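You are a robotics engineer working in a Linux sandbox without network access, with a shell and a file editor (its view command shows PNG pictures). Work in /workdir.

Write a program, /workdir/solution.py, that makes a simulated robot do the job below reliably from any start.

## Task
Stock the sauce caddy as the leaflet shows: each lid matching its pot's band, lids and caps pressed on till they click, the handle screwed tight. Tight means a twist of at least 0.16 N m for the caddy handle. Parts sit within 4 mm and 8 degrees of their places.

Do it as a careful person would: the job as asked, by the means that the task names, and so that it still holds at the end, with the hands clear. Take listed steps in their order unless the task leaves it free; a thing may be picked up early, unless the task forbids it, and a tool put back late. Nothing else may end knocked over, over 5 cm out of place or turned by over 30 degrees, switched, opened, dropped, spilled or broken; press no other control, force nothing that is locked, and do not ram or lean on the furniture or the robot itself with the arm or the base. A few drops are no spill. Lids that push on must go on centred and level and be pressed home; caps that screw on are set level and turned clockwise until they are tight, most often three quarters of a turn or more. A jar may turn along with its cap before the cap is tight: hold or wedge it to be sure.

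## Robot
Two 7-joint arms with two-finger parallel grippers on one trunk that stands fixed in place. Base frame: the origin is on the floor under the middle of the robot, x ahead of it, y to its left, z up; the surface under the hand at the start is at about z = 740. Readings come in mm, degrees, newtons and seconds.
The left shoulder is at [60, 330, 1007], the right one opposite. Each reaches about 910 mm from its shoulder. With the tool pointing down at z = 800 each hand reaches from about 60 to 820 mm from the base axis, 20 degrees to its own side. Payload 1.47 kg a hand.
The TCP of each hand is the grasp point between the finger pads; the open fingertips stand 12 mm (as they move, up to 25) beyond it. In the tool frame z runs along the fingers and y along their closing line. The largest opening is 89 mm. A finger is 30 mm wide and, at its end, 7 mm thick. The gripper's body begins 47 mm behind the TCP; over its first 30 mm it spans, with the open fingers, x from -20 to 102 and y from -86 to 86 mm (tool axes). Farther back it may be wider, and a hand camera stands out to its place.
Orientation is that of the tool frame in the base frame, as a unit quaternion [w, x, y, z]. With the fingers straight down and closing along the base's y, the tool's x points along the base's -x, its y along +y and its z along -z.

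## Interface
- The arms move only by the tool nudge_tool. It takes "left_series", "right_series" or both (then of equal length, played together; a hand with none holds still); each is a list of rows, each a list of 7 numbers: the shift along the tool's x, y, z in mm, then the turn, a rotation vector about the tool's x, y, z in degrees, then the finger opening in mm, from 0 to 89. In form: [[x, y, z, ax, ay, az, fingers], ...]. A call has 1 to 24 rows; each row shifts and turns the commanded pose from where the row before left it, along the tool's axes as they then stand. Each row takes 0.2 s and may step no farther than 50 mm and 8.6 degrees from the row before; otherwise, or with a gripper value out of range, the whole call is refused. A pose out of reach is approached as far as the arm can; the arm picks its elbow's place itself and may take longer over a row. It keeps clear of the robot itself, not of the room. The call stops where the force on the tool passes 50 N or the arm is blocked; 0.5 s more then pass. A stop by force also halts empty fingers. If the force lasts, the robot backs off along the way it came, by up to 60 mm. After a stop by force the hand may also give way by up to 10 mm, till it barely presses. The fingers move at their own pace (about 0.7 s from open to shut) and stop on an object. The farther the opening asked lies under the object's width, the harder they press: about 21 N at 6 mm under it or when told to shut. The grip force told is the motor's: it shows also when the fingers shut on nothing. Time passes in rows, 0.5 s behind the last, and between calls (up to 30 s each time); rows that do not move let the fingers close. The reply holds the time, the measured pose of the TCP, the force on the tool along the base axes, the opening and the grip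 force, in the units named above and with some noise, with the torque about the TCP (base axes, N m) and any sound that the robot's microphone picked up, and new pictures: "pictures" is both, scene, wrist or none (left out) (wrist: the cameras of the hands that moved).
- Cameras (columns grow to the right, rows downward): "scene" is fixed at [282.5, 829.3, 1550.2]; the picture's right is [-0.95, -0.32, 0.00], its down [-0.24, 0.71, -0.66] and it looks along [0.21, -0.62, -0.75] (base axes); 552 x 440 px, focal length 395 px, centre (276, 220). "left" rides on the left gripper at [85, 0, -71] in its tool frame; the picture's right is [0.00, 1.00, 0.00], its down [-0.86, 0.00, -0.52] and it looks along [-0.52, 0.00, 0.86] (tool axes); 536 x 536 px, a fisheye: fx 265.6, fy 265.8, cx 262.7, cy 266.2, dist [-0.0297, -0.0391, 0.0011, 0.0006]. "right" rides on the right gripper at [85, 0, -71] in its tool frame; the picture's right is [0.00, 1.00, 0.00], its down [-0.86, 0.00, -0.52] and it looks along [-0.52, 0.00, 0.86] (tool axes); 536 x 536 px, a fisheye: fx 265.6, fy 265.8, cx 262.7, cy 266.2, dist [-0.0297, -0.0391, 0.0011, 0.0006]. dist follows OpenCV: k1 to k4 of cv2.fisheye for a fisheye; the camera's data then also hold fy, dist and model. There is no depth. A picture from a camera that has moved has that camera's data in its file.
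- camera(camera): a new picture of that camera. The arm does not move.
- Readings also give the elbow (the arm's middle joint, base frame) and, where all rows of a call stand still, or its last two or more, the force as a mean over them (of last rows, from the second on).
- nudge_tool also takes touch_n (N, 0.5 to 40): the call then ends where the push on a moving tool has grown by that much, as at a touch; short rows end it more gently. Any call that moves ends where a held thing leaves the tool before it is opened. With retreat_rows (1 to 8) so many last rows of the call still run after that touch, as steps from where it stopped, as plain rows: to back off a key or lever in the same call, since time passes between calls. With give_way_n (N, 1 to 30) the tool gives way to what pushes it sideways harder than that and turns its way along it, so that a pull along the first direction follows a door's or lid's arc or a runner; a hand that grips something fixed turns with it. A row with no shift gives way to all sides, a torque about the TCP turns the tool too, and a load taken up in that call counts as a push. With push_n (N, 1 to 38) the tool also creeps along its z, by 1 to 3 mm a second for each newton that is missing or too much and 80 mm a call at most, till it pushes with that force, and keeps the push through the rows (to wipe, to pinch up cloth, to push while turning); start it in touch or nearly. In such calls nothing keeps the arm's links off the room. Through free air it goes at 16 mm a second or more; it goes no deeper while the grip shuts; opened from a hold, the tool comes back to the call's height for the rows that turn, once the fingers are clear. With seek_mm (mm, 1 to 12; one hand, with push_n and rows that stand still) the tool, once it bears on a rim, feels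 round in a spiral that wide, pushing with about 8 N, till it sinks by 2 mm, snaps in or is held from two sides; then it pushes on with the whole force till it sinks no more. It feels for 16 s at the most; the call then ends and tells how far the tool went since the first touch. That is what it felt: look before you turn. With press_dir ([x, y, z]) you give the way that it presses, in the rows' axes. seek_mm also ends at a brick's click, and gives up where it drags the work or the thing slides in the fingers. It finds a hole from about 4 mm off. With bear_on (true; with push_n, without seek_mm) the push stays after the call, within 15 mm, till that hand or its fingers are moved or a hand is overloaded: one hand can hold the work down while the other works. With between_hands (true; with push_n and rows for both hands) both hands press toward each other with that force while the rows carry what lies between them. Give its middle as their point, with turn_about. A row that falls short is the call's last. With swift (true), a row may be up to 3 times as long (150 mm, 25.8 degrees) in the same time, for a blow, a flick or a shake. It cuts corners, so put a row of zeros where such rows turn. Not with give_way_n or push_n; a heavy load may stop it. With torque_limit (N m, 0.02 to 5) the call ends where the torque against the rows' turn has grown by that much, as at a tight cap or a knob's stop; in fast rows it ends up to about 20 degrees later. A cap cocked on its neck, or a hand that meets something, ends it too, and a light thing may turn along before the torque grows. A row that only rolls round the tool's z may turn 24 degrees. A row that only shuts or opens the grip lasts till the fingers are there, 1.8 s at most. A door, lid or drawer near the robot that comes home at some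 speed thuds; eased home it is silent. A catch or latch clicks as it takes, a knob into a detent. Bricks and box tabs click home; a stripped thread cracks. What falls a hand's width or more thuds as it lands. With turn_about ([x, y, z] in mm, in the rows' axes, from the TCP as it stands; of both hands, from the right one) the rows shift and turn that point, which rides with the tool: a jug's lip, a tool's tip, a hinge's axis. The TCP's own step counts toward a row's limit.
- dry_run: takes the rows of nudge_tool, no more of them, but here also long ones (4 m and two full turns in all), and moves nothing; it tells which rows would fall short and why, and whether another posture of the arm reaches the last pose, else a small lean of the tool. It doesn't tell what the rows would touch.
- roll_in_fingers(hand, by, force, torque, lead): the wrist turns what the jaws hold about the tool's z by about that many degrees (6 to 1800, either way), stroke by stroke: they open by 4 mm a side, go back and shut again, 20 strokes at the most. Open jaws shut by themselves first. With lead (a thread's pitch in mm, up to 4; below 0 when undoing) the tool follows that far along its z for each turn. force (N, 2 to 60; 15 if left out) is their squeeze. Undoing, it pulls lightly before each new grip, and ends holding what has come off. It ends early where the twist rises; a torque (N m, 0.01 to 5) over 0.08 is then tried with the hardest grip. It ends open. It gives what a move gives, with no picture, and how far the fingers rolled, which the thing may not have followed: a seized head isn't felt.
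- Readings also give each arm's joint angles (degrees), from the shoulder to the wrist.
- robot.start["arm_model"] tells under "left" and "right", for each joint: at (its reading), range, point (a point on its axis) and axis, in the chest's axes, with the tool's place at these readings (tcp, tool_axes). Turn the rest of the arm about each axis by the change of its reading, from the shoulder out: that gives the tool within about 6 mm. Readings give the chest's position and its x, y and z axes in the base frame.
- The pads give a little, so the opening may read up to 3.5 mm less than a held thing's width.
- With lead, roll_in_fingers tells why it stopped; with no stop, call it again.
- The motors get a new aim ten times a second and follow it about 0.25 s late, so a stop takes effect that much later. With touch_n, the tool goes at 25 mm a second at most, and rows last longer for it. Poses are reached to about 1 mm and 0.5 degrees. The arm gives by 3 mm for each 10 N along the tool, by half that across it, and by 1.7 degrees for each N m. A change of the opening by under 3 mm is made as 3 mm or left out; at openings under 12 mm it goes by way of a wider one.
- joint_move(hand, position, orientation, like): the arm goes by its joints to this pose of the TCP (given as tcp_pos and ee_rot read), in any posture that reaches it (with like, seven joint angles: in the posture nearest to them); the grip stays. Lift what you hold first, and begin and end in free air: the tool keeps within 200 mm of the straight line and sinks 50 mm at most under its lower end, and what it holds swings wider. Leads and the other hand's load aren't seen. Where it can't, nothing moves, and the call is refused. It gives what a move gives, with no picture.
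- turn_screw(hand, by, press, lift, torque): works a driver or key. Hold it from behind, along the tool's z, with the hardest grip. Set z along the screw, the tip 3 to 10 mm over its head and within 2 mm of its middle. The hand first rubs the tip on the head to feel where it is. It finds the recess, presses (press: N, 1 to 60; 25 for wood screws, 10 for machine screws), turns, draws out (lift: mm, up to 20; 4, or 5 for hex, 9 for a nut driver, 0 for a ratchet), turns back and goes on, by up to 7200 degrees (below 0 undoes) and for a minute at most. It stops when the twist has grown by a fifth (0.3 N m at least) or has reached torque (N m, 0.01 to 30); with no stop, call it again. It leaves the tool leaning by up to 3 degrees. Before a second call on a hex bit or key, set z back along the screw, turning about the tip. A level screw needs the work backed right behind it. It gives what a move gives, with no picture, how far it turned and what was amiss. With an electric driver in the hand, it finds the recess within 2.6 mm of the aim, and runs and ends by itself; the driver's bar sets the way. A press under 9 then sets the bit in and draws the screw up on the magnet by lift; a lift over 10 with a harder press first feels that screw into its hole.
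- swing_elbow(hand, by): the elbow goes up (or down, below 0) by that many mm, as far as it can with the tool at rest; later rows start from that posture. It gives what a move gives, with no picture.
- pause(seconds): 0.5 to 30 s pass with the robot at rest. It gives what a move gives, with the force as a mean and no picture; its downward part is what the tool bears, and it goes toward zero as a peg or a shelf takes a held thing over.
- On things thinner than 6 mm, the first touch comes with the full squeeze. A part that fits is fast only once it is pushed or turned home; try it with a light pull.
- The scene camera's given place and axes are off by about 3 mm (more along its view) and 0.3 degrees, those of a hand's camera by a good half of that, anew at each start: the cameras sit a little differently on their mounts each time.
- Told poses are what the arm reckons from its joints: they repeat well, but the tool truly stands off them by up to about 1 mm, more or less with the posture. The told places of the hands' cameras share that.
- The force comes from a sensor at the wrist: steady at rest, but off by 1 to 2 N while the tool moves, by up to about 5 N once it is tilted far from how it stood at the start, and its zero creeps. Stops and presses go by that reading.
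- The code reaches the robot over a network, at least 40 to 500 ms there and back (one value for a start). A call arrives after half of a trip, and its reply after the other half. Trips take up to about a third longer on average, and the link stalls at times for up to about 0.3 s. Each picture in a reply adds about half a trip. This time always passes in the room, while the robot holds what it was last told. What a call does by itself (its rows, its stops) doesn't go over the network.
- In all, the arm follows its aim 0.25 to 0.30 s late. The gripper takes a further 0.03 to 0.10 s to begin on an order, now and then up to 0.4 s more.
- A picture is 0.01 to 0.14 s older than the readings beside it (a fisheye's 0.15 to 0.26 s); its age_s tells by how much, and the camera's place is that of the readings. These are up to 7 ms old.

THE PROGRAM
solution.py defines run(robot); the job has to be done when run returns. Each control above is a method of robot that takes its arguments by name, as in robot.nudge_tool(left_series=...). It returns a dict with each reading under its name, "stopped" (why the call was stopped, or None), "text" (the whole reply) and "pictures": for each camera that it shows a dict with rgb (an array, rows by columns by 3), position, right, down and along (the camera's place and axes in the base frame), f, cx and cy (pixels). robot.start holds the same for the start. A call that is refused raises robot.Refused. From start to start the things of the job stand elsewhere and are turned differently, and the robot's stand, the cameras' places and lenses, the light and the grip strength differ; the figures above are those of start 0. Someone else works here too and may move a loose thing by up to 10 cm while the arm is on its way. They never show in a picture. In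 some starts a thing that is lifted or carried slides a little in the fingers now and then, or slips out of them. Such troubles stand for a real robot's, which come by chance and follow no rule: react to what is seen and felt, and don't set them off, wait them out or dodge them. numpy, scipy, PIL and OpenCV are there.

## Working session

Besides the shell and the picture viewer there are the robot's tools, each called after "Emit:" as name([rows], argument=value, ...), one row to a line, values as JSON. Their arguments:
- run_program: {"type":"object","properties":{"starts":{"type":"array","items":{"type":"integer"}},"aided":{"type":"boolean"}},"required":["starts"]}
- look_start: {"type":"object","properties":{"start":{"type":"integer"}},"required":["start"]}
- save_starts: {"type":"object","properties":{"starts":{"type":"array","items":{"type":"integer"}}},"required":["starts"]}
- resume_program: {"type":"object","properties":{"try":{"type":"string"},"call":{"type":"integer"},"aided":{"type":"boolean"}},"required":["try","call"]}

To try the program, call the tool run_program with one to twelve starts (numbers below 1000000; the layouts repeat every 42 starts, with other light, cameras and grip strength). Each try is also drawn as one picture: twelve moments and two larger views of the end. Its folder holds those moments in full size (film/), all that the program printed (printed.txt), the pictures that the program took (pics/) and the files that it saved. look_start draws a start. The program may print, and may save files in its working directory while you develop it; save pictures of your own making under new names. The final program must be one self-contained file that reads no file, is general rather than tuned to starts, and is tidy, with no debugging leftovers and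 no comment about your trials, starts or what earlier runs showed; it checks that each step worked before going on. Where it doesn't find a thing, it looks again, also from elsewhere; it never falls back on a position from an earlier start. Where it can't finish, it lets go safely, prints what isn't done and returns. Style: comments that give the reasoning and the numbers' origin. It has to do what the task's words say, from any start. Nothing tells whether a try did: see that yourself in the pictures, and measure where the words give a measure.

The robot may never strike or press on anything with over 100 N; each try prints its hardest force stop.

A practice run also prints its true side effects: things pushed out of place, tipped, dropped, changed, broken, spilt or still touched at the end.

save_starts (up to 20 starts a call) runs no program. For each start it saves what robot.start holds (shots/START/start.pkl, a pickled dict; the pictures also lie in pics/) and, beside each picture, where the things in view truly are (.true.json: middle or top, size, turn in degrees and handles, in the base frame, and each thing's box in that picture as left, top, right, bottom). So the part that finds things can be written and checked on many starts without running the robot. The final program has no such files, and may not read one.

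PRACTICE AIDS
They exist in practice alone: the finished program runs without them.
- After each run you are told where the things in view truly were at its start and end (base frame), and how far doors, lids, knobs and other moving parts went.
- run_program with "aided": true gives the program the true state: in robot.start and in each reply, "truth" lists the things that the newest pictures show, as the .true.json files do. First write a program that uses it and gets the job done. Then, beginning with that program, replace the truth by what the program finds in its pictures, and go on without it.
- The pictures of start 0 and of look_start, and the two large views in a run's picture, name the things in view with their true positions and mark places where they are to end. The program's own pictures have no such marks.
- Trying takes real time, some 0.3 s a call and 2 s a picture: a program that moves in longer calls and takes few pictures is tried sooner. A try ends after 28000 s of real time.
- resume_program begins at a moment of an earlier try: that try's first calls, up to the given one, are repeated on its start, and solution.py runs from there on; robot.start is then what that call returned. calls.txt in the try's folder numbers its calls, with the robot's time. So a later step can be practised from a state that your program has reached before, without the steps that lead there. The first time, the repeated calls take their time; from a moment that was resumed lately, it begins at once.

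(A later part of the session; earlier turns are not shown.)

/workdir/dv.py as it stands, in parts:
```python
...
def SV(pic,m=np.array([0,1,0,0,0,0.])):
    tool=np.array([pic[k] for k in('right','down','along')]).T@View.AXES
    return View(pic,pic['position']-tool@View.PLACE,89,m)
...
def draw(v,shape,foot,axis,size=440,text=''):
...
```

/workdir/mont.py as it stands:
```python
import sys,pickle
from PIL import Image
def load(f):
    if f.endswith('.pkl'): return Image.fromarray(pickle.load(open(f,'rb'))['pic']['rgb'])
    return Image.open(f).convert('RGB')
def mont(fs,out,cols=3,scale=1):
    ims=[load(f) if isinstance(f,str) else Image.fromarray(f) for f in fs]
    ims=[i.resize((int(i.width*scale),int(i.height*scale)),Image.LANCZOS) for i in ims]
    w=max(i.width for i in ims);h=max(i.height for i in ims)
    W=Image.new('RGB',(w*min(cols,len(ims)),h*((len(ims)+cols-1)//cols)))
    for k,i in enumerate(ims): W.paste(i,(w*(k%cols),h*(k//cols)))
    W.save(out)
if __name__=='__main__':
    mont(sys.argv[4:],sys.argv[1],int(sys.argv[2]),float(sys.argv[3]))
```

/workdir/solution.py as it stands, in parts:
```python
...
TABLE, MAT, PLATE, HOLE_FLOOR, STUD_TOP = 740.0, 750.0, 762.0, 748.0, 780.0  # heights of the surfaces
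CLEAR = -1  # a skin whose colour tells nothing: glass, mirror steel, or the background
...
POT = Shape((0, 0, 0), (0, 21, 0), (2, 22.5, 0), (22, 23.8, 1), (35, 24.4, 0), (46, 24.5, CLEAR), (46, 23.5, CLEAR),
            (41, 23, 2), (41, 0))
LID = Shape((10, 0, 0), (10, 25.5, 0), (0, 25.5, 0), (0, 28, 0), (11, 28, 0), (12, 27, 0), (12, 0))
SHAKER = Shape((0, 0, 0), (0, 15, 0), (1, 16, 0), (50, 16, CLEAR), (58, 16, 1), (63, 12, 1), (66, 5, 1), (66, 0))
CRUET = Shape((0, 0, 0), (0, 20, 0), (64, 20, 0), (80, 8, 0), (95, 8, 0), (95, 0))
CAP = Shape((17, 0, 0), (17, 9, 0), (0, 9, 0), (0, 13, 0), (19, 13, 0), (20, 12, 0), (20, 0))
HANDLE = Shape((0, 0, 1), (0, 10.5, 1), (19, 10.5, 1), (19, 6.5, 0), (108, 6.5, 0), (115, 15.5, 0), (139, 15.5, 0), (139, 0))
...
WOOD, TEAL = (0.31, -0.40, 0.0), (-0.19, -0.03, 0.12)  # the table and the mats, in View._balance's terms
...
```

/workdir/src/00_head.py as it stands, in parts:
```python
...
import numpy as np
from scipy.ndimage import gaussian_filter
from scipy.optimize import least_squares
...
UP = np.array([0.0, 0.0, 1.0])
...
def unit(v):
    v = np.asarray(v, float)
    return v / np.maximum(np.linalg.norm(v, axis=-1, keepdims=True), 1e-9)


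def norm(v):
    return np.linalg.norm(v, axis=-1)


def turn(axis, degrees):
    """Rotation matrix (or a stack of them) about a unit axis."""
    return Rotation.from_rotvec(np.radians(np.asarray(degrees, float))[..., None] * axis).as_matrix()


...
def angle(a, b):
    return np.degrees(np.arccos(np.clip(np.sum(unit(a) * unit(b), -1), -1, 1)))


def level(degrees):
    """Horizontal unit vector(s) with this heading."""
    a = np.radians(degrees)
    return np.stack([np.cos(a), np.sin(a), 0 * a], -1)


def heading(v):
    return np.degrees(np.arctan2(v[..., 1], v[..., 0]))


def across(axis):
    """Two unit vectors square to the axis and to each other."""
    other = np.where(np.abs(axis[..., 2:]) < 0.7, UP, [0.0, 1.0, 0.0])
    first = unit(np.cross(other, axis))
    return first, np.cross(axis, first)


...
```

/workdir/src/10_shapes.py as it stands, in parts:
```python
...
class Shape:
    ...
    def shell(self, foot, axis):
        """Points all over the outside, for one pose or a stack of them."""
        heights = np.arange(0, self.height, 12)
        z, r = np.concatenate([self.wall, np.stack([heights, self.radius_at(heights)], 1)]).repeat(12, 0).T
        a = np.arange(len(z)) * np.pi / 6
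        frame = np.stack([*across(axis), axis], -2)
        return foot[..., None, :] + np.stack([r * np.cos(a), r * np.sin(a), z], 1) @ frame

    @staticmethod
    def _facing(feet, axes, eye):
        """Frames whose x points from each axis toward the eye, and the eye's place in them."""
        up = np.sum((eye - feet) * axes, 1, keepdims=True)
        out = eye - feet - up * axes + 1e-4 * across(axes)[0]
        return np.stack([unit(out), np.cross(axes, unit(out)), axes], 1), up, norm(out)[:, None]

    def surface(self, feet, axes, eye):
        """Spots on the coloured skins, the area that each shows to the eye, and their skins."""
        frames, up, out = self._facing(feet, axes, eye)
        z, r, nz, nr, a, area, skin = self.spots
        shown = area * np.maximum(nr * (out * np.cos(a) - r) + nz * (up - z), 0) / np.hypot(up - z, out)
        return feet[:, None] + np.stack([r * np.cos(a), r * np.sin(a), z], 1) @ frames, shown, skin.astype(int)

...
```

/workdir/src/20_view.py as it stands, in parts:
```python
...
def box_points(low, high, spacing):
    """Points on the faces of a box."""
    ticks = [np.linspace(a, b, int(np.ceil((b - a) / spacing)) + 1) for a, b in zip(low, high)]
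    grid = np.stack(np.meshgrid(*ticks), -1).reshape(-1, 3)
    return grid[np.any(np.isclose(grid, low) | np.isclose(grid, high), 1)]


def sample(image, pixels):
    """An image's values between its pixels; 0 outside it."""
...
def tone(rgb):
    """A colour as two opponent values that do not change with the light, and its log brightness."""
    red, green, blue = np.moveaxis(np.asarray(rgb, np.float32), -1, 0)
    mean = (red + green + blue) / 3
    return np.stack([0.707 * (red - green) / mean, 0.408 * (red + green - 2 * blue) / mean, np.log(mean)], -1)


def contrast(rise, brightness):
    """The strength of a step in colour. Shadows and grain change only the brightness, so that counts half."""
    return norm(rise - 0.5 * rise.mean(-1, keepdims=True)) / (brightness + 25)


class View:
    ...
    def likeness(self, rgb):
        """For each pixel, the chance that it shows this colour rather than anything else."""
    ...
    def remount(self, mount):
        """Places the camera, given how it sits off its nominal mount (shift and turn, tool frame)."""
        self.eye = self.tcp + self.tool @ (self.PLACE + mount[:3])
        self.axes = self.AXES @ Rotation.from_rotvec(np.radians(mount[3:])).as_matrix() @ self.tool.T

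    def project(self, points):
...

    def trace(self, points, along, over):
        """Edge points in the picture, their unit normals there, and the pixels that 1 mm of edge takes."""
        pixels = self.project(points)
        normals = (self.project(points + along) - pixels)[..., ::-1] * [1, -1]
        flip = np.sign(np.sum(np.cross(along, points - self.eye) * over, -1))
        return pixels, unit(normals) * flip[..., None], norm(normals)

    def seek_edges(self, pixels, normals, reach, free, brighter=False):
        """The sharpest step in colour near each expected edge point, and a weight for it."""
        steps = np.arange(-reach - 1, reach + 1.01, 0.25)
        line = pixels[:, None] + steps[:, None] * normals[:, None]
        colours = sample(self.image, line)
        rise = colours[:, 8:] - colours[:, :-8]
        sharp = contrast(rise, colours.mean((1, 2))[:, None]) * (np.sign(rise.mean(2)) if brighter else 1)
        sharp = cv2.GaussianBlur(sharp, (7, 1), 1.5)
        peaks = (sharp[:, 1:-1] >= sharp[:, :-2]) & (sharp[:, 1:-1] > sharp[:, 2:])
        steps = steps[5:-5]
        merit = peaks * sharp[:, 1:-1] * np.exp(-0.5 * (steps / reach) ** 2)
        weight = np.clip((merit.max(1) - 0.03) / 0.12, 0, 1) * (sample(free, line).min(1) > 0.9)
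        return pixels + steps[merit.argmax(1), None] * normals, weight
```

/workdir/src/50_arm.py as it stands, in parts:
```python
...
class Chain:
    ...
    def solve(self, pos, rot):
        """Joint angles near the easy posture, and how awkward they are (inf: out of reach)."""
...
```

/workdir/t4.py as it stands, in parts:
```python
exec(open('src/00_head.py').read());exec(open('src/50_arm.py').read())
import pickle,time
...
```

```bash
cd /workdir && cat > src/15_parts.py <<'E'
class Part:
    """A loose part: what it looks like, where it belongs and where it was last seen."""

    def __init__(self, name, shape, colours, place, base=None):
        self.name, self.shape, self.colours = name, shape, colours
        self.place = np.array([*place, 0.0])  # in the caddy's frame, whose x runs along its long side
        self.base = base  # the pot or cruet that a lid or cap goes on
        self.foot, self.axis = None, UP
        self.done = False

    @property
    def middle(self):
        return self.foot + self.axis * self.shape.height / 2


def parts_in_order():
    """The leaflet's steps and its plan of the caddy. Colours are medians taken from pictures."""
    pots, lids, cruets, caps = [], [], [], []
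    for name, place, glass, band, contents, lid in (
            ("carrot", (-111, -72), (139, 88, 68), (160, 80, 35), (178, 81, 28), (188, 95, 34)),
            ("celery", (-37, -72), (95, 112, 76), (42, 85, 45), (104, 134, 63), (43, 104, 53)),
            ("onion", (37, -72), (125, 125, 120), (130, 131, 134), (156, 152, 143), (185, 186, 189)),
            ("garlic", (111, -72), (131, 120, 82), (150, 130, 38), (159, 141, 83), (195, 165, 36)),
            ("tomato", (-111, 2), (112, 60, 63), (120, 32, 30), (145, 35, 34), (152, 29, 29)),
            ("walnut", (111, 2), (79, 64, 55), (67, 50, 38), (95, 65, 42), (92, 62, 46))):
        pots.append(Part(name + " pot", POT, (glass, band, contents), place))
        lids.append(Part(name + " lid", LID, (lid,), place, pots[-1]))
    steel = (115, 115, 119)
    shakers = [Part("salt shaker", SHAKER, ((125, 128, 125), steel), (-45, 74)),
               Part("pepper shaker", SHAKER, ((23, 27, 26), steel), (45, 74))]
    for name, place, glass, cap in (("oil", (-111, 74), (130, 110, 26), (175, 135, 55)),
                                    ("vinegar", (111, 74), (47, 23, 27), (32, 33, 35))):
        cruets.append(Part(name + " cruet", CRUET, (glass,), place))
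        caps.append(Part(name + " cap", CAP, (cap,), place, cruets[-1]))
    return pots + lids + shakers + cruets + caps + [Part("handle", HANDLE, ((68, 47, 38), (125, 92, 28)), (0, 2))]
E
cat > src/30_match.py <<'E'
# ---------------------------------------------------------------- finding a part

Sighting = namedtuple("Sighting", "score foot axis")


class Matcher:
    """Fits one part to a few views. A ground, where one is given, is a function that tells the height
    of what lies under some points; the part is then taken to rest on it."""

    def __init__(self, part, views, others=()):
        self.shape, self.views, self.layers = part.shape, views, []
        self.random = np.random.default_rng(0)
        for view in views:
            free = view.free.copy()
            for other in others:  # what stands in front of the part tells nothing about it
                if norm(other.middle - view.eye) < norm(part.middle - view.eye):
                    outline = view.project(other.shape.shell(other.foot, other.axis))
                    cv2.fillConvexPoly(free, cv2.convexHull(np.round(outline).astype(np.int32)), 0)
            self.layers.append((np.dstack([view.likeness(rgb) for rgb in part.colours] + [free]), free))

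    def score(self, feet, axes, gap=1.5):
        """0 to 1 for each pose: half for the right colours inside its outline, half for edges along it.
        Edges are probed `gap` pixels to either side."""
        sums = np.zeros((4, len(feet)))
        for view, (layers, _) in zip(self.views, self.layers):
            near = 1 / norm(feet + axes * self.shape.height / 2 - view.eye) ** 2
            points, area, skins = self.shape.surface(feet, axes, view.eye)
            seen = sample(layers, view.project(points))
            sums[0] += near * np.sum(area * seen[..., -1] * seen[:, np.arange(len(skins)), skins], 1)
            sums[1] += near * np.sum(area * (0.1 + 0.9 * seen[..., -1]), 1)
            edges = self.shape.edges(feet, axes, view.eye)
            pixels, normals, scale = view.trace(edges.points, edges.along, edges.over)
            sides = np.stack([pixels - gap * normals, pixels + gap * normals])
            (behind, ahead), colours = sample(layers, sides), sample(view.image, sides)
            step = contrast(colours[1] - colours[0], colours.mean((0, 2))) ** 2
            rows = np.arange(len(pixels))
            change = ((behind - ahead)[rows, edges.behind] * (edges.behind != CLEAR)
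                      + (ahead - behind)[rows, edges.ahead] * (edges.ahead != CLEAR))
            value = 0.5 * step / (step + 0.1 ** 2) + 0.5 * np.minimum(change, 1)
            length = edges.length * scale * norm(edges.points - view.eye)
            free = behind[:, -1] * ahead[:, -1]
            sums[2] += near * np.bincount(edges.pose, length * free * value, len(feet))
            sums[3] += near * np.bincount(edges.pose, length * (0.1 + 0.9 * free), len(feet))
        return 0.5 * sums[0] / (sums[1] + 1e-9) + 0.5 * sums[2] / (sums[3] + 1e-9)

    def climb(self, middles, axes, ground=None, keep=5, shift=(5, 5, 5), lean=15, rounds=9):
        """Random ascent in shrinking steps (mm, degrees) from the best few of the given poses.
        Returns where each ended, the best first."""
        half = self.shape.height / 2

        def judge(middles, axes, gap):
            feet = middles - axes * half
            if ground:
                shell = self.shape.shell(feet, axes)
                feet[:, 2] += (ground(shell) - shell[..., 2]).max(1)
            return self.score(feet, axes, gap), feet + axes * half

        scores, middles = judge(middles, axes, 3)
        chosen = []
        for i in np.argsort(-scores):
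            if len(chosen) < keep and all(norm(middles[i] - middles[j]) > 3 * shift[0] or angle(axes[i], axes[j]) > 40
                                          for j in chosen):
                chosen.append(i)
        middles, axes, brood = middles[chosen], axes[chosen], 24
        for size in np.geomspace(1, 0.12, rounds):
            noise = self.random.normal(size=(2, len(chosen), brood, 3)) * size
            noise[:, :, 0] = 0
            noise[1, :, :brood // 3] = 0
            axes = unit(axes[:, None] + np.radians(lean) * noise[1]).reshape(-1, 3)
            scores, middles = judge((middles[:, None] + noise[0] * shift).reshape(-1, 3), axes, 1.3 + 1.7 * size)
            best = scores.reshape(-1, brood).argmax(1) + brood * np.arange(len(chosen))
            scores, middles, axes = scores[best], middles[best], axes[best]
        return [Sighting(scores[i], middles[i] - axes[i] * half, axes[i]) for i in np.argsort(-scores)]

    def blobs(self, low, high, height, count):
        """Places in a rectangle, at this height, where all views show much of the part's colours."""
        cell, grid = 3, plane_grid(low, high, height, 3)
        total, weights = 0, 1e-14
        for view, (layers, _) in zip(self.views, self.layers):
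            seen = sample(layers, view.project(grid))
            weight = seen[..., -1] / norm(grid - view.eye) ** 4
            total, weights = total + weight * seen[..., :-1].max(2), weights + weight
        width = 0.55 * self.shape.radius / cell
        blob = gaussian_filter(total / weights, width) - 0.8 * gaussian_filter(total / weights, 2.5 * width)
        peaks = blob == cv2.dilate(blob, np.ones((13, 13), np.uint8))
        order = np.argsort(-blob[peaks])[:count]
        return grid[peaks][order[blob[peaks][order] > 0.25 * blob.max()]]

    def poses_at(self, spot):
        """Middles and axes of the ways in which the part could stand, lean or lie at a spot."""
        slim = self.shape.height > 4 * self.shape.radius
        lying = level(np.arange(0, 360, 12 if slim else 30))
        axes = np.concatenate([[UP] * 3, lying, unit(lying[::2] + UP)])
        along = np.linspace(-0.42, 0.42, 5 if slim else 3) * self.shape.height
        middles = spot + along[:, None, None] * axes + self.random.normal(size=(len(along), len(axes), 3)) * 2
        return middles.reshape(-1, 3), np.tile(axes, (len(along), 1))

    def polish(self, foot, axis, shift=(5, 5, 2), lean=5):
        """Least squares on the edges, to a fraction of a pixel; shift and lean tell how far the pose may be off."""
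        start, sideways, change = (foot, axis), np.array(across(axis)), np.zeros(5)
        prior = np.diag(1 / np.array([*shift, lean, lean]) ** 2)
        half = self.shape.height / 2
        for reach in (3, 2.5, 2, 2):
            rows = []
            for view, (_, free) in zip(self.views, self.layers):
                edges = self.shape.edges(foot[None], axis[None], view.eye, exact=True)
                pixels, normals, scale = view.trace(edges.points, edges.along, edges.over)
                found, weight = view.seek_edges(pixels, normals, reach, free)
                arms = edges.points - foot - axis * half
                moves = [*np.eye(3), *(np.cross(np.radians(np.cross(axis, way)), arms) for way in sideways)]
                ends = [view.project(edges.points + move) for move in moves] + [found]
                rows.append([np.sum((end - pixels) * normals, 1) for end in ends]
                            + [weight * np.minimum(1, edges.length * scale / 4)])
            *slopes, miss, weight = np.concatenate(rows, 1)
            slopes, step = np.array(slopes), np.zeros(5)
            for _ in range(6):
                trust = weight / (1 + ((miss - step @ slopes) / (reach / 3)) ** 2)
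                step = np.linalg.solve(slopes * trust @ slopes.T + prior, slopes * trust @ miss - prior @ change)
            change += step
            axis = unit(start[1] + np.radians(change[3:]) @ sideways)
            foot = start[0] + change[:3] + (start[1] - axis) * half
        return Sighting(self.score(foot[None], axis[None])[0], foot, axis)


def plane_grid(low, high, height, cell):
    x, y = np.meshgrid(np.arange(low[0], high[0], cell), np.arange(low[1], high[1], cell), indexing="ij")
    return np.stack([x, y, np.full(x.shape, height)], -1)


def nearest_views(views, point, count):
    """The views that show a point from closest by."""
    return sorted(views, key=lambda view: norm(view.eye - point) + 1000 * (sample(view.free, view.project(point)) < 1))[:count]
E
cat > src/40_scene.py <<'E'
# ---------------------------------------------------------------- the table and what stands on it


class Slab:
    """A box: a mat, the caddy's plate or the leaflet."""

    def __init__(self, middle, axes, half):
        self.middle, self.axes, self.half = np.array(middle, float), axes, np.array(half, float)

    def local(self, points):
        return (points - self.middle) @ self.axes

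    def world(self, points):
        return self.middle + np.asarray(points, float) @ self.axes.T

    def distance(self, points):
        out = np.abs(self.local(points)) - self.half
        return norm(np.maximum(out, 0)) + np.minimum(out.max(-1), 0)

    def covers(self, points, margin=0.0):
        return np.all(np.abs(self.local(points)[..., :2]) < self.half[:2] + margin, -1)


def caddy_at(x, y, yaw):
    return Slab((x, y, (TABLE + PLATE) / 2), turn(UP, yaw), (150, 108, (PLATE - TABLE) / 2))


def overhead(views, images, grid):
    """The views' images blended on a grid of points; the nearest camera counts most."""
    weights = [sample(view.free, view.project(grid)) / (norm(grid - view.eye) / 300) ** 6 for view in views]
    total = sum(weight * sample(image, view.project(grid)) for view, image, weight in zip(views, images, weights))
    return (total / (sum(weights) + 1e-4)).astype(np.float32)


def find_mats(views):
    """The large teal rectangles."""
    grid = plane_grid((100, -800), (950, 900), MAT, 2)
    hues = [norm(view.tones[..., :2] - tone(TEAL)[:2]) < 0.095 for view in views]
    teal = overhead(views, [np.float32(hue & (view.tones[..., 2] > np.log(45))) for hue, view in zip(hues, views)], grid)
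    teal = cv2.morphologyEx(np.uint8(teal > 0.5), cv2.MORPH_OPEN, np.ones((7, 7), np.uint8))
    mats = []
    for outline in cv2.findContours(teal, cv2.RETR_EXTERNAL, cv2.CHAIN_APPROX_SIMPLE)[0]:
        (x, y), (long, wide), yaw = cv2.minAreaRect(grid[outline[:, 0, 1], outline[:, 0, 0], :2].astype(np.float32))
        if 150 < min(long, wide) and max(long, wide) < 400:
            mats.append(Slab((x, y, (TABLE + MAT) / 2), turn(UP, yaw), (long / 2, wide / 2, (MAT - TABLE) / 2)))
    return mats


class Scene:
    """What is known of the things on the table."""

    def __init__(self):
        self.parts = parts_in_order()
        self.holes = [part for part in self.parts if part.shape in (POT, SHAKER, CRUET)]
        self.caddy, self.leaflet, self.mats = None, None, []

    def ground(self, points):
        """The height of table, mat or caddy under the points. Their edges are known to about 2 mm."""
        height = np.full(points.shape[:-1], TABLE)
        for mat in self.mats:
            height[mat.covers(points, -2)] = MAT
        inside = self.caddy.covers(points, -1)
        local = self.caddy.local(points[inside])[:, :2]
        in_hole = np.any([norm(local - part.place[:2]) < part.shape.radius + 4 for part in self.holes], 0)
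        height[inside] = np.where(in_hole, HOLE_FLOOR, PLATE)
        return height

    def candidates(self, part, views, low, high):
        """The best fits of a part at each patch of its colours in a rectangle."""
        height = MAT + min(part.shape.height * 0.7, 25)
        found = []
        for spot in Matcher(part, views).blobs(low, high, height, 6):
            matcher = Matcher(part, nearest_views(views, spot, 3))
            found.append(matcher.climb(*matcher.poses_at(spot), self.ground, keep=3)[0])
        return sorted(found, key=lambda sighting: -sighting.score)
E
cat > t9.py <<'E'
from dv import *
TN={'orange pot lid':'carrot lid','green pot lid':'celery lid','white pot lid':'onion lid','yellow pot lid':'garlic lid','red pot lid':'tomato lid','brown pot lid':'walnut lid','small salt shaker':'salt shaker','small pepper shaker':'pepper shaker'}
def one(s):
    D=pickle.load(open(f'sv/{s}.pkl','rb')); vs=[SV(p) for p in D['pics']]; T={TN.get(t['name'],t['name']):t for t in D['truth']}
    sc=Scene(); t=T['sauce caddy']; sc.caddy=caddy_at(*t['centre'][:2],t['yaw']); sc.mats=find_mats(vs)
    print(s,[(m.middle[:2].round(),m.half[:2].round(),heading(m.axes[:,0]).round(1)) for m in sc.mats])
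    C=sc.caddy.middle; o=[]
    for p in sc.parts:
        t0=time.time(); c=sc.candidates(p,vs,(C[0]-280,C[1]-620),(930,C[1]+620))
        mid=[x.foot+x.axis*p.shape.height/2 for x in c]
        print(f'{p.name:14s} {time.time()-t0:.1f}s',T.get(p.name,{}).get('tilt'),[(round(float(x.score),2),int(angle(x.axis,UP)),int(norm(m-T[p.name]['centre'])) if p.name in T else m[:2].astype(int).tolist()) for x,m in zip(c,mid)][:3])
        o.append(draw(nearest_views(vs,mid[0],1)[0],p.shape,c[0].foot,c[0].axis,190,p.name))
    return o
if __name__=='__main__':
    mont(sum([one(int(s)) for s in sys.argv[1:]],[]),'v/a.png',10)
E
time python3 t9.py 8 0
```

```text
8 [(array([506., 489.]), array([123., 156.]), np.float64(90.0)), (array([ 492., -137.]), array([123., 159.]), np.float64(89.0))]
carrot pot     1.4s 0 [(0.66, 0, 0), (0.36, 14, 205), (0.33, 90, 347)]
celery pot     0.8s 0 [(0.71, 3, 1), (0.26, 65, 254), (0.22, 108, 110)]
onion pot      1.4s 90 [(0.57, 12, 6), (0.42, 85, 196), (0.4, 64, 852)]
garlic pot     1.4s 0 [(0.64, 0, 1), (0.41, 87, 736), (0.26, 71, 100)]
tomato pot     0.8s 0 [(0.62, 3, 1), (0.42, 4, 221), (0.23, 88, 655)]
walnut pot     1.4s 0 [(0.47, 1, 2), (0.38, 4, 357), (0.37, 7, 115)]
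carrot lid     0.6s 21 [(0.64, 15, 2), (0.58, 48, 211), (0.43, 83, 233)]
celery lid     0.3s 18 [(0.62, 17, 1)]
onion lid      0.6s 0 [(0.72, 4, 3), (0.53, 77, 191), (0.44, 81, 668)]
garlic lid     0.6s 20 [(0.66, 10, 2), (0.56, 61, 767), (0.36, 45, 112)]
tomato lid     0.4s 0 [(0.67, 5, 3), (0.51, 129, 224)]
walnut lid     0.8s None [(0.61, 0, [449, -216]), (0.5, 98, [640, -19]), (0.49, 68, [681, -67])]
salt shaker    1.2s 0 [(0.72, 1, 0), (0.54, 132, 860), (0.47, 2, 743)]
pepper shaker  1.1s 0 [(0.66, 0, 1), (0.51, 8, 743), (0.39, 26, 414)]
oil cruet      1.1s 90 [(0.68, 90, 2), (0.68, 90, 2), (0.41, 30, 780)]
vinegar cruet  1.2s 90 [(0.55, 89, 3), (0.25, 14, 556), (0.23, 4, 397)]
oil cap        0.6s None [(0.72, 80, [550, 474]), (0.56, 91, [719, -87]), (0.52, 111, [744, 703])]
vinegar cap    0.6s None [(0.68, 95, [356, -110]), (0.64, 93, [867, -440]), (0.48, 58, [933, -435])]
handle         1.6s None [(0.4, 99, [458, 211]), (0.36, 93, [465, 133]), (0.36, 95, [462, 256])]
0 [(array([554., 440.]), array([124., 158.]), np.float64(90.0)), (array([ 553., -184.]), array([122., 157.]), np.float64(90.0))]
carrot pot     1.3s 0 [(0.65, 0, 1), (0.42, 122, 316), (0.38, 86, 353)]
celery pot     0.6s 0 [(0.68, 2, 2), (0.22, 91, 190)]
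onion pot      1.4s 0 [(0.61, 1, 4), (0.36, 16, 486), (0.35, 23, 743)]
garlic pot     1.3s 0 [(0.7, 0, 4), (0.34, 8, 474), (0.27, 6, 431)]
tomato pot     1.2s 0 [(0.6, 0, 0), (0.38, 0, 258), (0.26, 43, 266)]
walnut pot     1.3s 0 [(0.53, 0, 5), (0.35, 107, 789), (0.34, 16, 287)]
carrot lid     0.6s 0 [(0.68, 3, 2), (0.58, 121, 123), (0.39, 71, 386)]
celery lid     0.2s 0 [(0.7, 0, 1)]
onion lid      0.7s 0 [(0.74, 7, 6), (0.45, 56, 160), (0.41, 81, 658)]
garlic lid     0.6s 13 [(0.7, 9, 4), (0.43, 102, 509), (0.42, 49, 127)]
tomato lid     0.4s 18 [(0.62, 12, 1), (0.52, 47, 267)]
walnut lid     0.8s None [(0.6, 4, [510, -263]), (0.53, 93, [690, -44]), (0.47, 51, [433, -182])]
salt shaker    1.1s 0 [(0.66, 0, 0), (0.48, 0, 674), (0.47, 4, 789)]
pepper shaker  1.1s 0 [(0.69, 0, 4), (0.45, 2, 670), (0.38, 50, 418)]
oil cruet      1.0s 0 [(0.64, 1, 1), (0.42, 0, 491), (0.41, 129, 28)]
vinegar cruet  0.3s 90 [(0.54, 94, 5)]
oil cap        0.6s None [(0.74, 75, [673, 302]), (0.54, 74, [500, -110]), (0.51, 84, [823, -1])]
vinegar cap    0.4s None [(0.68, 95, [590, -123]), (0.55, 93, [904, -490]), (0.34, 76, [288, 200])]
handle         1.4s None [(0.6, 87, [732, -45]), (0.37, 88, [766, -27]), (0.33, 82, [619, 273])]
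real	0m37.690s
user	0m36.319s
sys	0m1.369s
```

View /workdir/v/a.png

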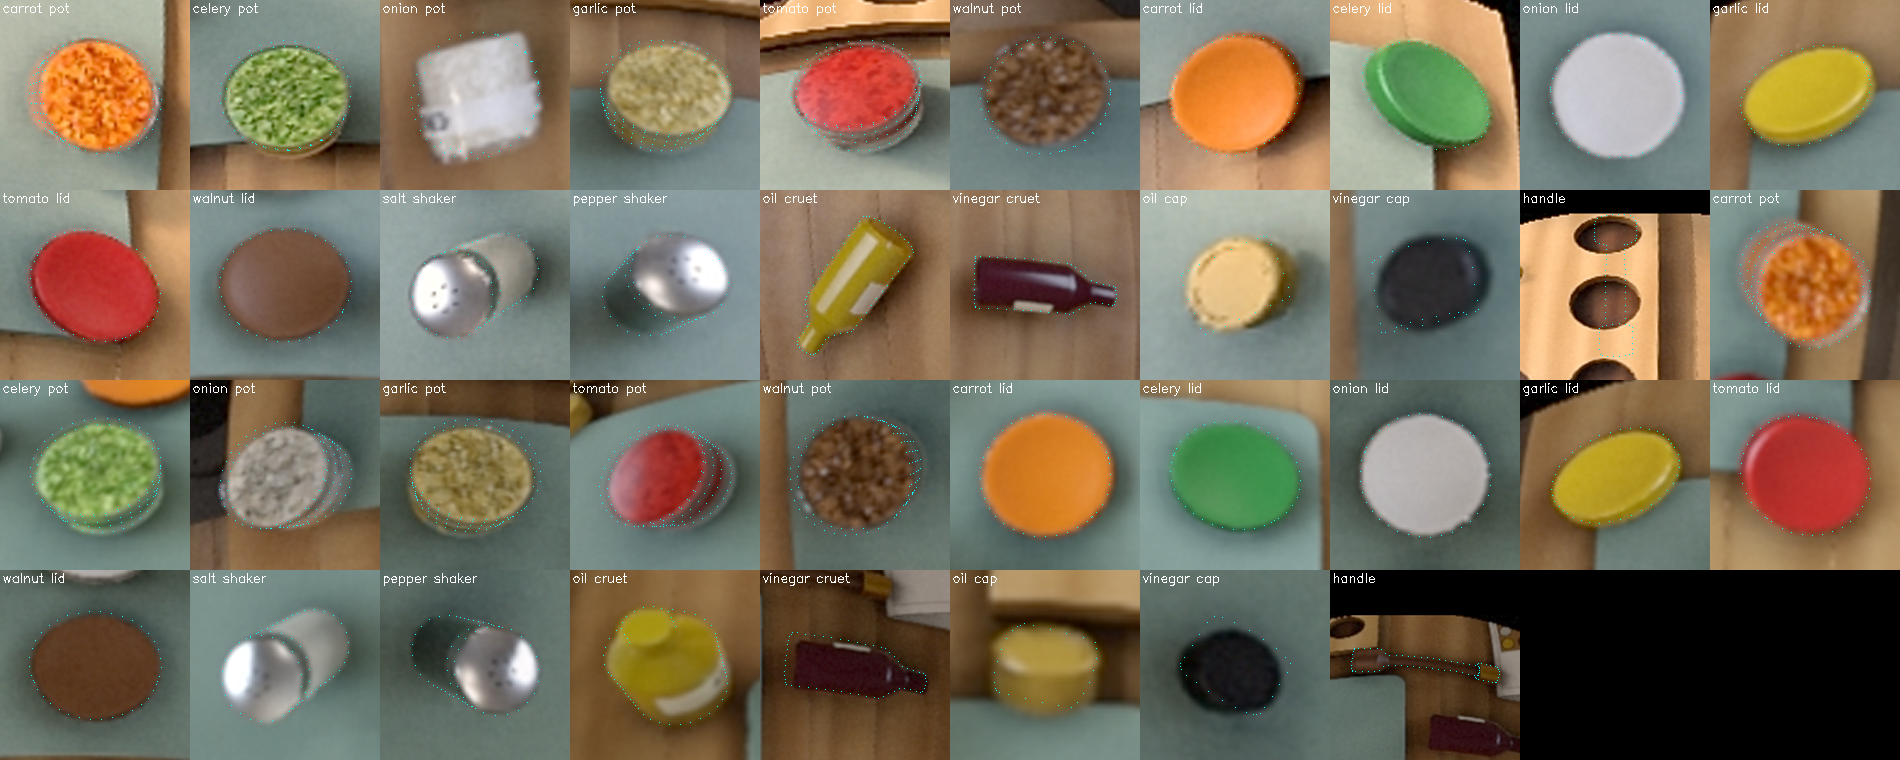

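```bash
cd /workdir && python3 - <<'E'
s=open('src/40_scene.py').read()
a=s.index('class Scene:')
s=s[:a]+'''def find_leaflet(views, caddy):
    """The leaflet: a white board of 405 by 310 mm that leans back by 31 degrees behind the caddy."""
    def board(x, y, yaw):
        axes = turn(UP, yaw) @ turn(np.array([0.0, 1, 0]), -59)
        return Slab(np.array([x, y, TABLE + 5]) + 155 * axes[:, 0], axes, (155, 203, 4))

    paper = [cv2.GaussianBlur(np.float32((norm(view.tones[..., :2] - [0.04, 0.05]) < 0.12)
                                         & (view.tones[..., 2] > np.log(90))), (0, 0), 1.5) for view in views]
    inner, outer = (box_points((-155 - step, -203 - step, 0), (155 + step, 203 + step, 0), 30) for step in (-7, 7))
    inner, outer = (points[np.any(np.abs(points[:, :2]) >= np.abs(points[:, :2]).max(0), 1)] for points in (inner, outer))
    random, best = np.random.default_rng(0), np.array([caddy.middle[0] + 235, caddy.middle[1], 0])
    for size in np.geomspace(1, 0.04, 10):
        poses = np.vstack([best, best + random.normal(size=(300, 3)) * [60, 60, 12] * size])
        boards = [board(*pose) for pose in poses]
        inside, outside = (overhead(views, paper, np.array([b.world(points) for b in boards]), 2).mean(1)
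                           for points in (inner, outer))
        best = poses[np.argmax(inside - outside)]
    return board(*best) if np.max(inside - outside) > 0.2 else None


class Scene:
    """What is known of the things on the table."""

    def __init__(self):
        self.parts = parts_in_order()
        self.holes = [part for part in self.parts if part.shape in (POT, SHAKER, CRUET)]
        self.caddy, self.leaflet, self.mats = None, None, []

    def others(self, *left_out):
        return [part for part in self.parts if part.foot is not None and part not in left_out]

    def ground(self, points):
        """The height of table, mat or caddy under the points. Their edges are known to about 2 mm."""
        height = np.full(points.shape[:-1], TABLE)
        for mat in self.mats:
            height[mat.covers(points, -1)] = MAT
        inside = self.caddy.covers(points, -1)
        local = self.caddy.local(points[inside])[:, :2]
        in_hole = np.any([norm(local - part.place[:2]) < part.shape.radius + 4 for part in self.holes], 0)
        height[inside] = np.where(in_hole, HOLE_FLOOR, PLATE)
        return height

    def search_caddy(self, views):
        """Tries every place and turn of the caddy's pattern: dark holes, or the parts that fill them."""
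        cell, low, high = 4, (100, -400), (950, 550)
        brightness, marks = None, []
        for part in self.holes:
            top = ([part] + [other for other in self.parts if other.base is part and other.done])[-1]
            if part.done:
                grid = plane_grid(low, high, top.foot[2] + 0.85 * top.shape.height, cell)
                mark = overhead(views, [view.likeness(top.colours[-1]) for view in views], grid)
            else:
                if brightness is None:
                    brightness = overhead(views, [view.tones[..., 2] for view in views], plane_grid(low, high, PLATE, cell))
                mark = -brightness
            radius = part.shape.radius / cell
            ring = np.abs(np.hypot(*np.mgrid[-10:11, -10:11]) - radius - 2) < 0.7
            mark = gaussian_filter(mark, 0.4 * radius) - percentile_filter(mark, 75, footprint=ring)
            marks.append(np.clip(mark, 0, 0.6))
        trials = []
        for yaw in np.arange(0, 360, 2):
            total = sum(np.roll(mark, -np.round(turn(UP, yaw) @ part.place / cell)[:2].astype(int), (0, 1))
                        for part, mark in zip(self.holes, marks))
            trials.append((total.max(), *(low + cell * np.array(np.unravel_index(total.argmax(), total.shape))), yaw))
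        _, x, y, yaw = max(trials)
        # Half a turn changes little but the size of two holes, so the edges have to decide.
        return max((self.fit_caddy(views, caddy_at(x, y, yaw + flip)) for flip in (0, 180)), key=lambda fit: fit[0])

    def _caddy_edges(self):
        """The rims of the empty holes and of the plate, in the caddy's frame."""
        rays, top = level(np.arange(0, 360, 10)), self.caddy_top()
        points = [part.place + top + (part.shape.radius + 0.5) * rays for part in self.holes if not part.done]
        outward = [rays] * len(points)
        on_hole = len(points) * len(rays)
        for way, reach, half in zip(level(np.arange(0, 360, 90)), (150, 108) * 2, (108, 150) * 2):
            points.append(top + reach * way + np.outer(np.arange(8 - half, half - 7, 8), np.cross(UP, way)))
            outward.append(np.tile(way, (len(points[-1]), 1)))
        points, outward = np.concatenate(points), np.concatenate(outward)
        return points, outward, np.arange(len(points)) < on_hole

    @staticmethod
    def caddy_top():
        return UP * (PLATE - TABLE) / 2

    def fit_caddy(self, views, caddy, mount=None):
        """Fits the caddy's edges, and with them the camera's mount where one is given. Returns the
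        share of the edges in view that agree, the caddy and the mount."""
        points, outward, on_hole = self._caddy_edges()
        start = np.array([*caddy.middle[:2], heading(caddy.axes[:, 0]), *(() if mount is None else mount)])
        spread = np.array([20, 20, 3, 2, 2, 2, 0.3, 0.3, 0.3])[:len(start)]
        frees = [view.free_of(self.others()) for view in views]

        def misses(state, edges):
            if mount is not None:
                for view in views:
                    view.remount(state[3:])
            world = caddy_at(*state[:3]).world(points)
            return np.array([np.sum((view.project(world) - found) * normals, 1) for view, (normals, found) in zip(views, edges)])

        state, counts = start, np.where(on_hole, 1, 0.3)  # the plate's rim is wood on wood, and less sure
        for reach in (8, 5, 3, 2):
            caddy, edges, weights, visible = caddy_at(*state[:3]), [], [], []
            for view, free in zip(views, frees):
                over = outward @ caddy.axes.T
                pixels, normals, _ = view.trace(caddy.world(points), np.cross(UP, over), over)
                found, weight = view.seek_edges(pixels, normals, reach, free, on_hole)
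                edges.append((normals, found))
                weights.append(weight * counts)
                visible.append(sample(free, pixels) * counts)
            state = least_squares(lambda x: np.append(3 * misses(x, edges) * weights, (x - start) / spread),
                                  state, loss="cauchy", f_scale=reach / 2, max_nfev=12).x
        agree = np.sum((np.abs(misses(state, edges)) < 1) * (np.array(weights) > 0) * counts) / (np.sum(visible) + 3)
        return agree, caddy_at(*state[:3]), state[3:]

    def candidates(self, part, views, low, high):
        """The best fit of a part at each patch of its colours in a rectangle."""
        found = []
        for spot in Matcher(part, views).blobs(plane_grid(low, high, MAT + min(part.shape.radius, 0.8 * part.shape.height), 3),
                                               self._likely):
            matcher = Matcher(part, nearest_views(views, spot, 3))
            found.append(matcher.climb(*matcher.poses_at(spot), self.ground, keep=3)[0])
        return sorted(found, key=lambda sighting: -sighting.score)

    def _likely(self, points):
        """How readily a patch of colour counts as a part: the leaflet's print does not, and the
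        caddy's holes look much like the dark parts."""
        local = self.leaflet.local(points)
        behind_leaflet = (local[..., 2] < 0) & (np.abs(local[..., 1]) < self.leaflet.half[1])
        return np.where(behind_leaflet, 0, np.where(self.ground(points) == HOLE_FLOOR, 0.3, 1))
'''
s=s.replace("rays, top = level(np.arange(0, 360, 10)), self.caddy_top()","rays, top = level(np.arange(0, 360, 10)), UP * (PLATE - TABLE) / 2").replace('''    @staticmethod
    def caddy_top():
        return UP * (PLATE - TABLE) / 2

''','')
s=s.replace('def overhead(views, images, grid):','def overhead(views, images, grid, power=6):').replace('/ 300) ** 6','/ 300) ** power')
s=s.replace("(long / 2, wide / 2,","(long / 2 + 1, wide / 2 + 1,")
open('src/40_scene.py','w').write(s)
s=open('src/00_head.py').read().replace('import gaussian_filter','import gaussian_filter, percentile_filter'); open('src/00_head.py','w').write(s)
s=open('src/20_view.py').read()
s=s.replace("* (np.sign(rise.mean(2)) if brighter else 1)","* np.where(brighter, np.sign(rise.mean(2)).T, 1).T")
s=s.replace('''and a weight for it."""''','''and a weight for it.
        `brighter` marks the points where only a step from dark to bright counts."""''')
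s=s.replace('''    def trace(''','''    def free_of(self, parts):
        """The free pixels that these parts do not cover."""
        free = self.free.copy()
        for part in parts:
            outline = self.project(part.shape.shell(part.foot, part.axis))
            cv2.fillConvexPoly(free, cv2.convexHull(np.round(outline).astype(np.int32)), 0)
        return free

    def trace(''')
open('src/20_view.py','w').write(s)
s=open('src/30_match.py').read()
a=s.index('            free = view.free.copy()'); b=s.index('            self.layers.append')
s=s[:a]+'''            free = view.free_of(other for other in others if norm(other.middle - view.eye) < norm(part.middle - view.eye))
'''+s[b:]
a=s.index('    def blobs'); b=s.index('    def poses_at')
s=s[:a]+'''    def blobs(self, grid, likely):
        """Points of a level grid where the views show a patch of one of the part's colours."""
        total, weights = 0, 1e-14
        for view, (layers, _) in zip(self.views, self.layers):
            seen = sample(layers, view.project(grid))
            weight = seen[..., -1:] / norm(grid - view.eye)[..., None] ** 4
            total, weights = total + weight * seen[..., :-1], weights + weight
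        spots, width = [], 0.5 * self.shape.radius / norm(grid[1, 0] - grid[0, 0])
        for patch in np.moveaxis(total / weights, -1, 0)[::-1]:
            blob = (gaussian_filter(patch, width) - 0.8 * gaussian_filter(patch, 2.5 * width)) * likely(grid)
            peaks = (blob == cv2.dilate(blob, np.ones((13, 13), np.uint8))) & (blob > 0.25 * blob.max())
            spots += [spot for spot in grid[peaks][np.argsort(-blob[peaks])[:5]]
                      if all(norm(spot - other) > 15 for other in spots)]
        return spots

'''+s[b:]
open('src/30_match.py','w').write(s)
E
cat > t10.py <<'E'
from dv import *
o=[]
for s in map(int,sys.argv[1:]):
    D=pickle.load(open(f'sv/{s}.pkl','rb')); vs=[SV(p) for p in D['pics']]; t=D['truth'][0]; sc=Scene(); t0=time.time()
    a,sc.caddy,_=sc.search_caddy(vs[:2]); t1=time.time(); y=heading(sc.caddy.axes[:,0])
    b=sc.fit_caddy(vs[:2],caddy_at(*sc.caddy.middle[:2],y+180))[0]
    L=[find_leaflet(v,sc.caddy) for v in (vs[:2],vs)]; M=find_mats(vs)
    print(s,f'{a:.2f} {b:.2f} {t1-t0:.1f}s',(sc.caddy.middle-t['centre'])[:2].round(),round((y-t['yaw']+180)%360-180),[None if l is None else np.r_[(l.middle-sc.caddy.middle)[:2],heading(l.axes[:,0])].round().astype(int).tolist() for l in L],[np.r_[(m.middle-sc.caddy.middle)[:2],np.sort(m.half[:2]),(heading(m.axes[:,0])+45)%90-45].round().astype(int).tolist() for m in M])
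E
(python3 t10.py $(seq 0 20) > v/o1.txt & python3 t10.py $(seq 21 41) > v/o2.txt; wait; cat v/o1.txt v/o2.txt)
```

```text
0 0.64 0.30 0.5s [ 2. -2.] 0 [[299, -4, 0], [302, -27, -1]] [[-26, 312, 125, 159, 0], [-27, -312, 123, 158, 0]]
1 0.95 0.37 0.5s [-2. -1.] 0 [[266, -11, -1], [270, -3, -1]] [[-69, 340, 125, 146, -4], [-62, -287, 124, 159, -5]]
2 0.87 0.39 0.5s [-0.  2.] 0 [[263, 34, 1], [268, 29, 3]] [[-64, 307, 125, 158, 0], [-65, -311, 125, 159, 0]]
3 0.75 0.31 0.5s [-1. -2.] 0 [[285, 41, -12], [288, 47, -12]] [[-23, -308, 123, 159, 0], [-40, 299, 124, 161, 1]]
4 0.88 0.36 0.5s [ 0. -2.] 0 [[340, 27, -15], [343, 37, -18]] [[20, 318, 125, 159, 0], [17, -318, 125, 159, -3]]
5 0.62 0.35 0.5s [-2.  1.] 0 [[290, 73, -4], [285, -47, -1]] [[-20, -311, 125, 159, 0]]
6 0.91 0.35 0.5s [0. 0.] 0 [[287, -5, 2], [288, -12, 2]] [[21, -322, 123, 159, 0], [11, 286, 125, 160, -3]]
7 0.93 0.39 0.5s [-1. -3.] 0 [[273, -22, -2], [275, -26, -2]] [[-54, 293, 125, 159, 0], [-56, -324, 124, 159, 0]]
8 0.65 0.30 0.5s [3. 1.] 0 [[298, 6, -1], [300, 1, -1]] [[-32, 294, 124, 157, 0], [-46, -332, 124, 160, -1]]
9 0.91 0.37 0.5s [ 3. -1.] 0 [None, [267, 193, -7]] [[-36, -308, 125, 159, -1], [-39, 309, 126, 159, -4]]
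10 0.99 0.38 0.5s [ 1. -0.] 0 [[301, 61, -10], [299, 46, -10]] [[-55, 309, 125, 130, 0], [-29, -322, 124, 159, -3]]
11 0.86 0.35 0.5s [-1. -3.] 0 [[261, 100, 0], [265, 109, 0]] [[-35, 317, 125, 160, 0], [-52, -283, 125, 160, -5]]
12 0.64 0.31 0.5s [-1.  1.] 0 [None, [257, -11, 0]] [[-65, 293, 124, 159, 0], [-68, -329, 124, 158, 0]]
13 0.89 0.30 0.5s [1. 2.] -1 [[289, 77, -2], [294, 157, -2]] [[-29, 306, 125, 160, 3], [-37, -312, 125, 159, 1]]
14 0.67 0.35 0.5s [-3. -0.] 0 [[296, -3, 3], [296, -10, 4]] [[-25, 307, 122, 157, 0], [-25, -306, 124, 159, -2]]
15 0.72 0.33 0.5s [-0. -2.] 0 [[246, -44, 1], [252, -44, 0]] [[-77, 273, 102, 104, 1], [-23, -316, 124, 160, -1]]
16 0.87 0.39 0.5s [-0.  1.] 0 [[301, 40, 7], [305, 46, 8]] [[-23, -310, 124, 160, 0], [-28, 310, 124, 159, 0]]
17 0.68 0.33 0.5s [0. 3.] 0 [[293, -93, 2], [296, -106, 3]] [[-35, -336, 124, 159, 0], [-54, 276, 126, 160, -3]]
18 0.70 0.32 0.5s [ 1. -1.] 0 [[330, 125, 6], [341, 148, 12]] [[4, 329, 125, 160, -2]]
19 0.81 0.35 0.5s [ 0. -1.] 0 [[272, -45, 4], [267, -36, 4]] [[-50, 315, 125, 158, 0], [-53, -306, 124, 159, 0]]
20 0.84 0.32 0.5s [-0. -0.] 0 [[391, -18, -1], [390, -23, -1]] [[62, -318, 124, 158, 0], [-7, 299, 93, 125, 0]]
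21 0.79 0.36 0.5s [-0.  2.] 0 [[346, 55, -1], [354, 64, 2]] [[21, -270, 123, 158, 0], [2, 350, 124, 157, -1]]
22 0.75 0.33 0.5s [-0. -2.] 0 [[266, -60, 11], [270, -51, 11]] [[-33, 315, 125, 160, -2], [-50, -309, 124, 159, 1]]
23 0.91 0.39 0.5s [0. 3.] 0 [[276, 30, -7], [278, 26, -7]] [[-23, 313, 124, 158, 0], [-22, -304, 123, 159, 0]]
24 0.90 0.34 0.5s [-1.  0.] 0 [[331, -37, 7], [333, -43, 7]] [[2, -295, 125, 158, 0], [1, 321, 125, 159, 0]]
25 0.74 0.29 0.5s [-2.  1.] 0 [[340, 94, -5], [335, 11, -4]] [[16, 332, 124, 159, 0], [16, -286, 124, 159, 0]]
26 0.87 0.36 0.5s [ 0. -1.] 0 [[231, 68, 0], [233, 16, -1]] [[-43, 309, 125, 160, -2], [-48, -309, 124, 159, 0]]
27 0.78 0.32 0.5s [-1. -2.] 0 [[264, -22, 1], [265, -34, 1]] [[-63, -324, 124, 159, 0]]
28 0.77 0.31 0.5s [-0.  3.] 0 [[345, -109, -1], [346, -108, -1]] [[15, -317, 124, 158, 1], [9, 300, 125, 162, -2]]
29 0.90 0.33 0.5s [1. 4.] 0 [[287, 17, 7], [289, 25, 6]] [[31, 305, 101, 124, 0], [-28, -308, 125, 158, 0]]
30 0.87 0.29 0.5s [ 2. -0.] 0 [[269, 33, -9], [274, 51, -10]] [[-29, 312, 125, 158, 0], [-28, -308, 125, 159, 0]]
31 0.85 0.35 0.5s [ 3. -0.] 0 [[280, -38, -6], [281, -36, -5]] [[-36, -319, 124, 159, -1], [-42, 301, 124, 159, 0]]
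32 0.92 0.36 0.5s [-0. -2.] 0 [[301, -23, 4], [303, -18, 2]] [[-25, -334, 123, 158, 0], [-28, 286, 125, 159, 0]]
33 0.79 0.34 0.5s [1. 2.] 0 [None, [324, 109, -13]] [[-1, -313, 123, 159, 0], [-6, 309, 125, 160, 0]]
34 0.66 0.32 0.5s [ 1. -2.] 0 [[276, -64, -7], [275, -81, -7]] [[-27, -311, 124, 160, 5]]
35 0.82 0.34 0.5s [-1. -0.] 0 [[285, 9, 0], [284, 1, 0]] [[-36, 310, 125, 159, 0], [-39, -307, 124, 158, 0]]
36 0.74 0.32 0.6s [-1. -1.] 0 [[309, 69, 9], [311, 68, 8]] [[13, 297, 125, 160, -1], [5, -306, 124, 159, 0]]
37 0.92 0.36 0.5s [1. 2.] 0 [[385, 4, 0], [382, -2, 1]] [[61, -315, 125, 159, 0], [57, 302, 124, 159, 0]]
38 0.72 0.29 0.5s [-2. -1.] 0 [[314, 60, -17], [292, -14, -17]] [[-7, -311, 125, 159, 0]]
39 0.76 0.34 0.5s [ 1. -1.] 0 [[278, -69, -1], [278, -64, 0]] [[-15, 304, 126, 140, -4], [-43, -323, 122, 157, 0]]
40 0.73 0.33 0.5s [2. 2.] 0 [[270, 61, 2], [273, 60, 2]] [[-51, 302, 125, 158, 0], [-50, -315, 122, 159, 0]]
41 0.63 0.26 0.5s [-1.  3.] 0 [[278, -87, 5], [297, -233, 4]] [[-22, 310, 125, 159, -6], [-24, -309, 124, 160, 0]]
```

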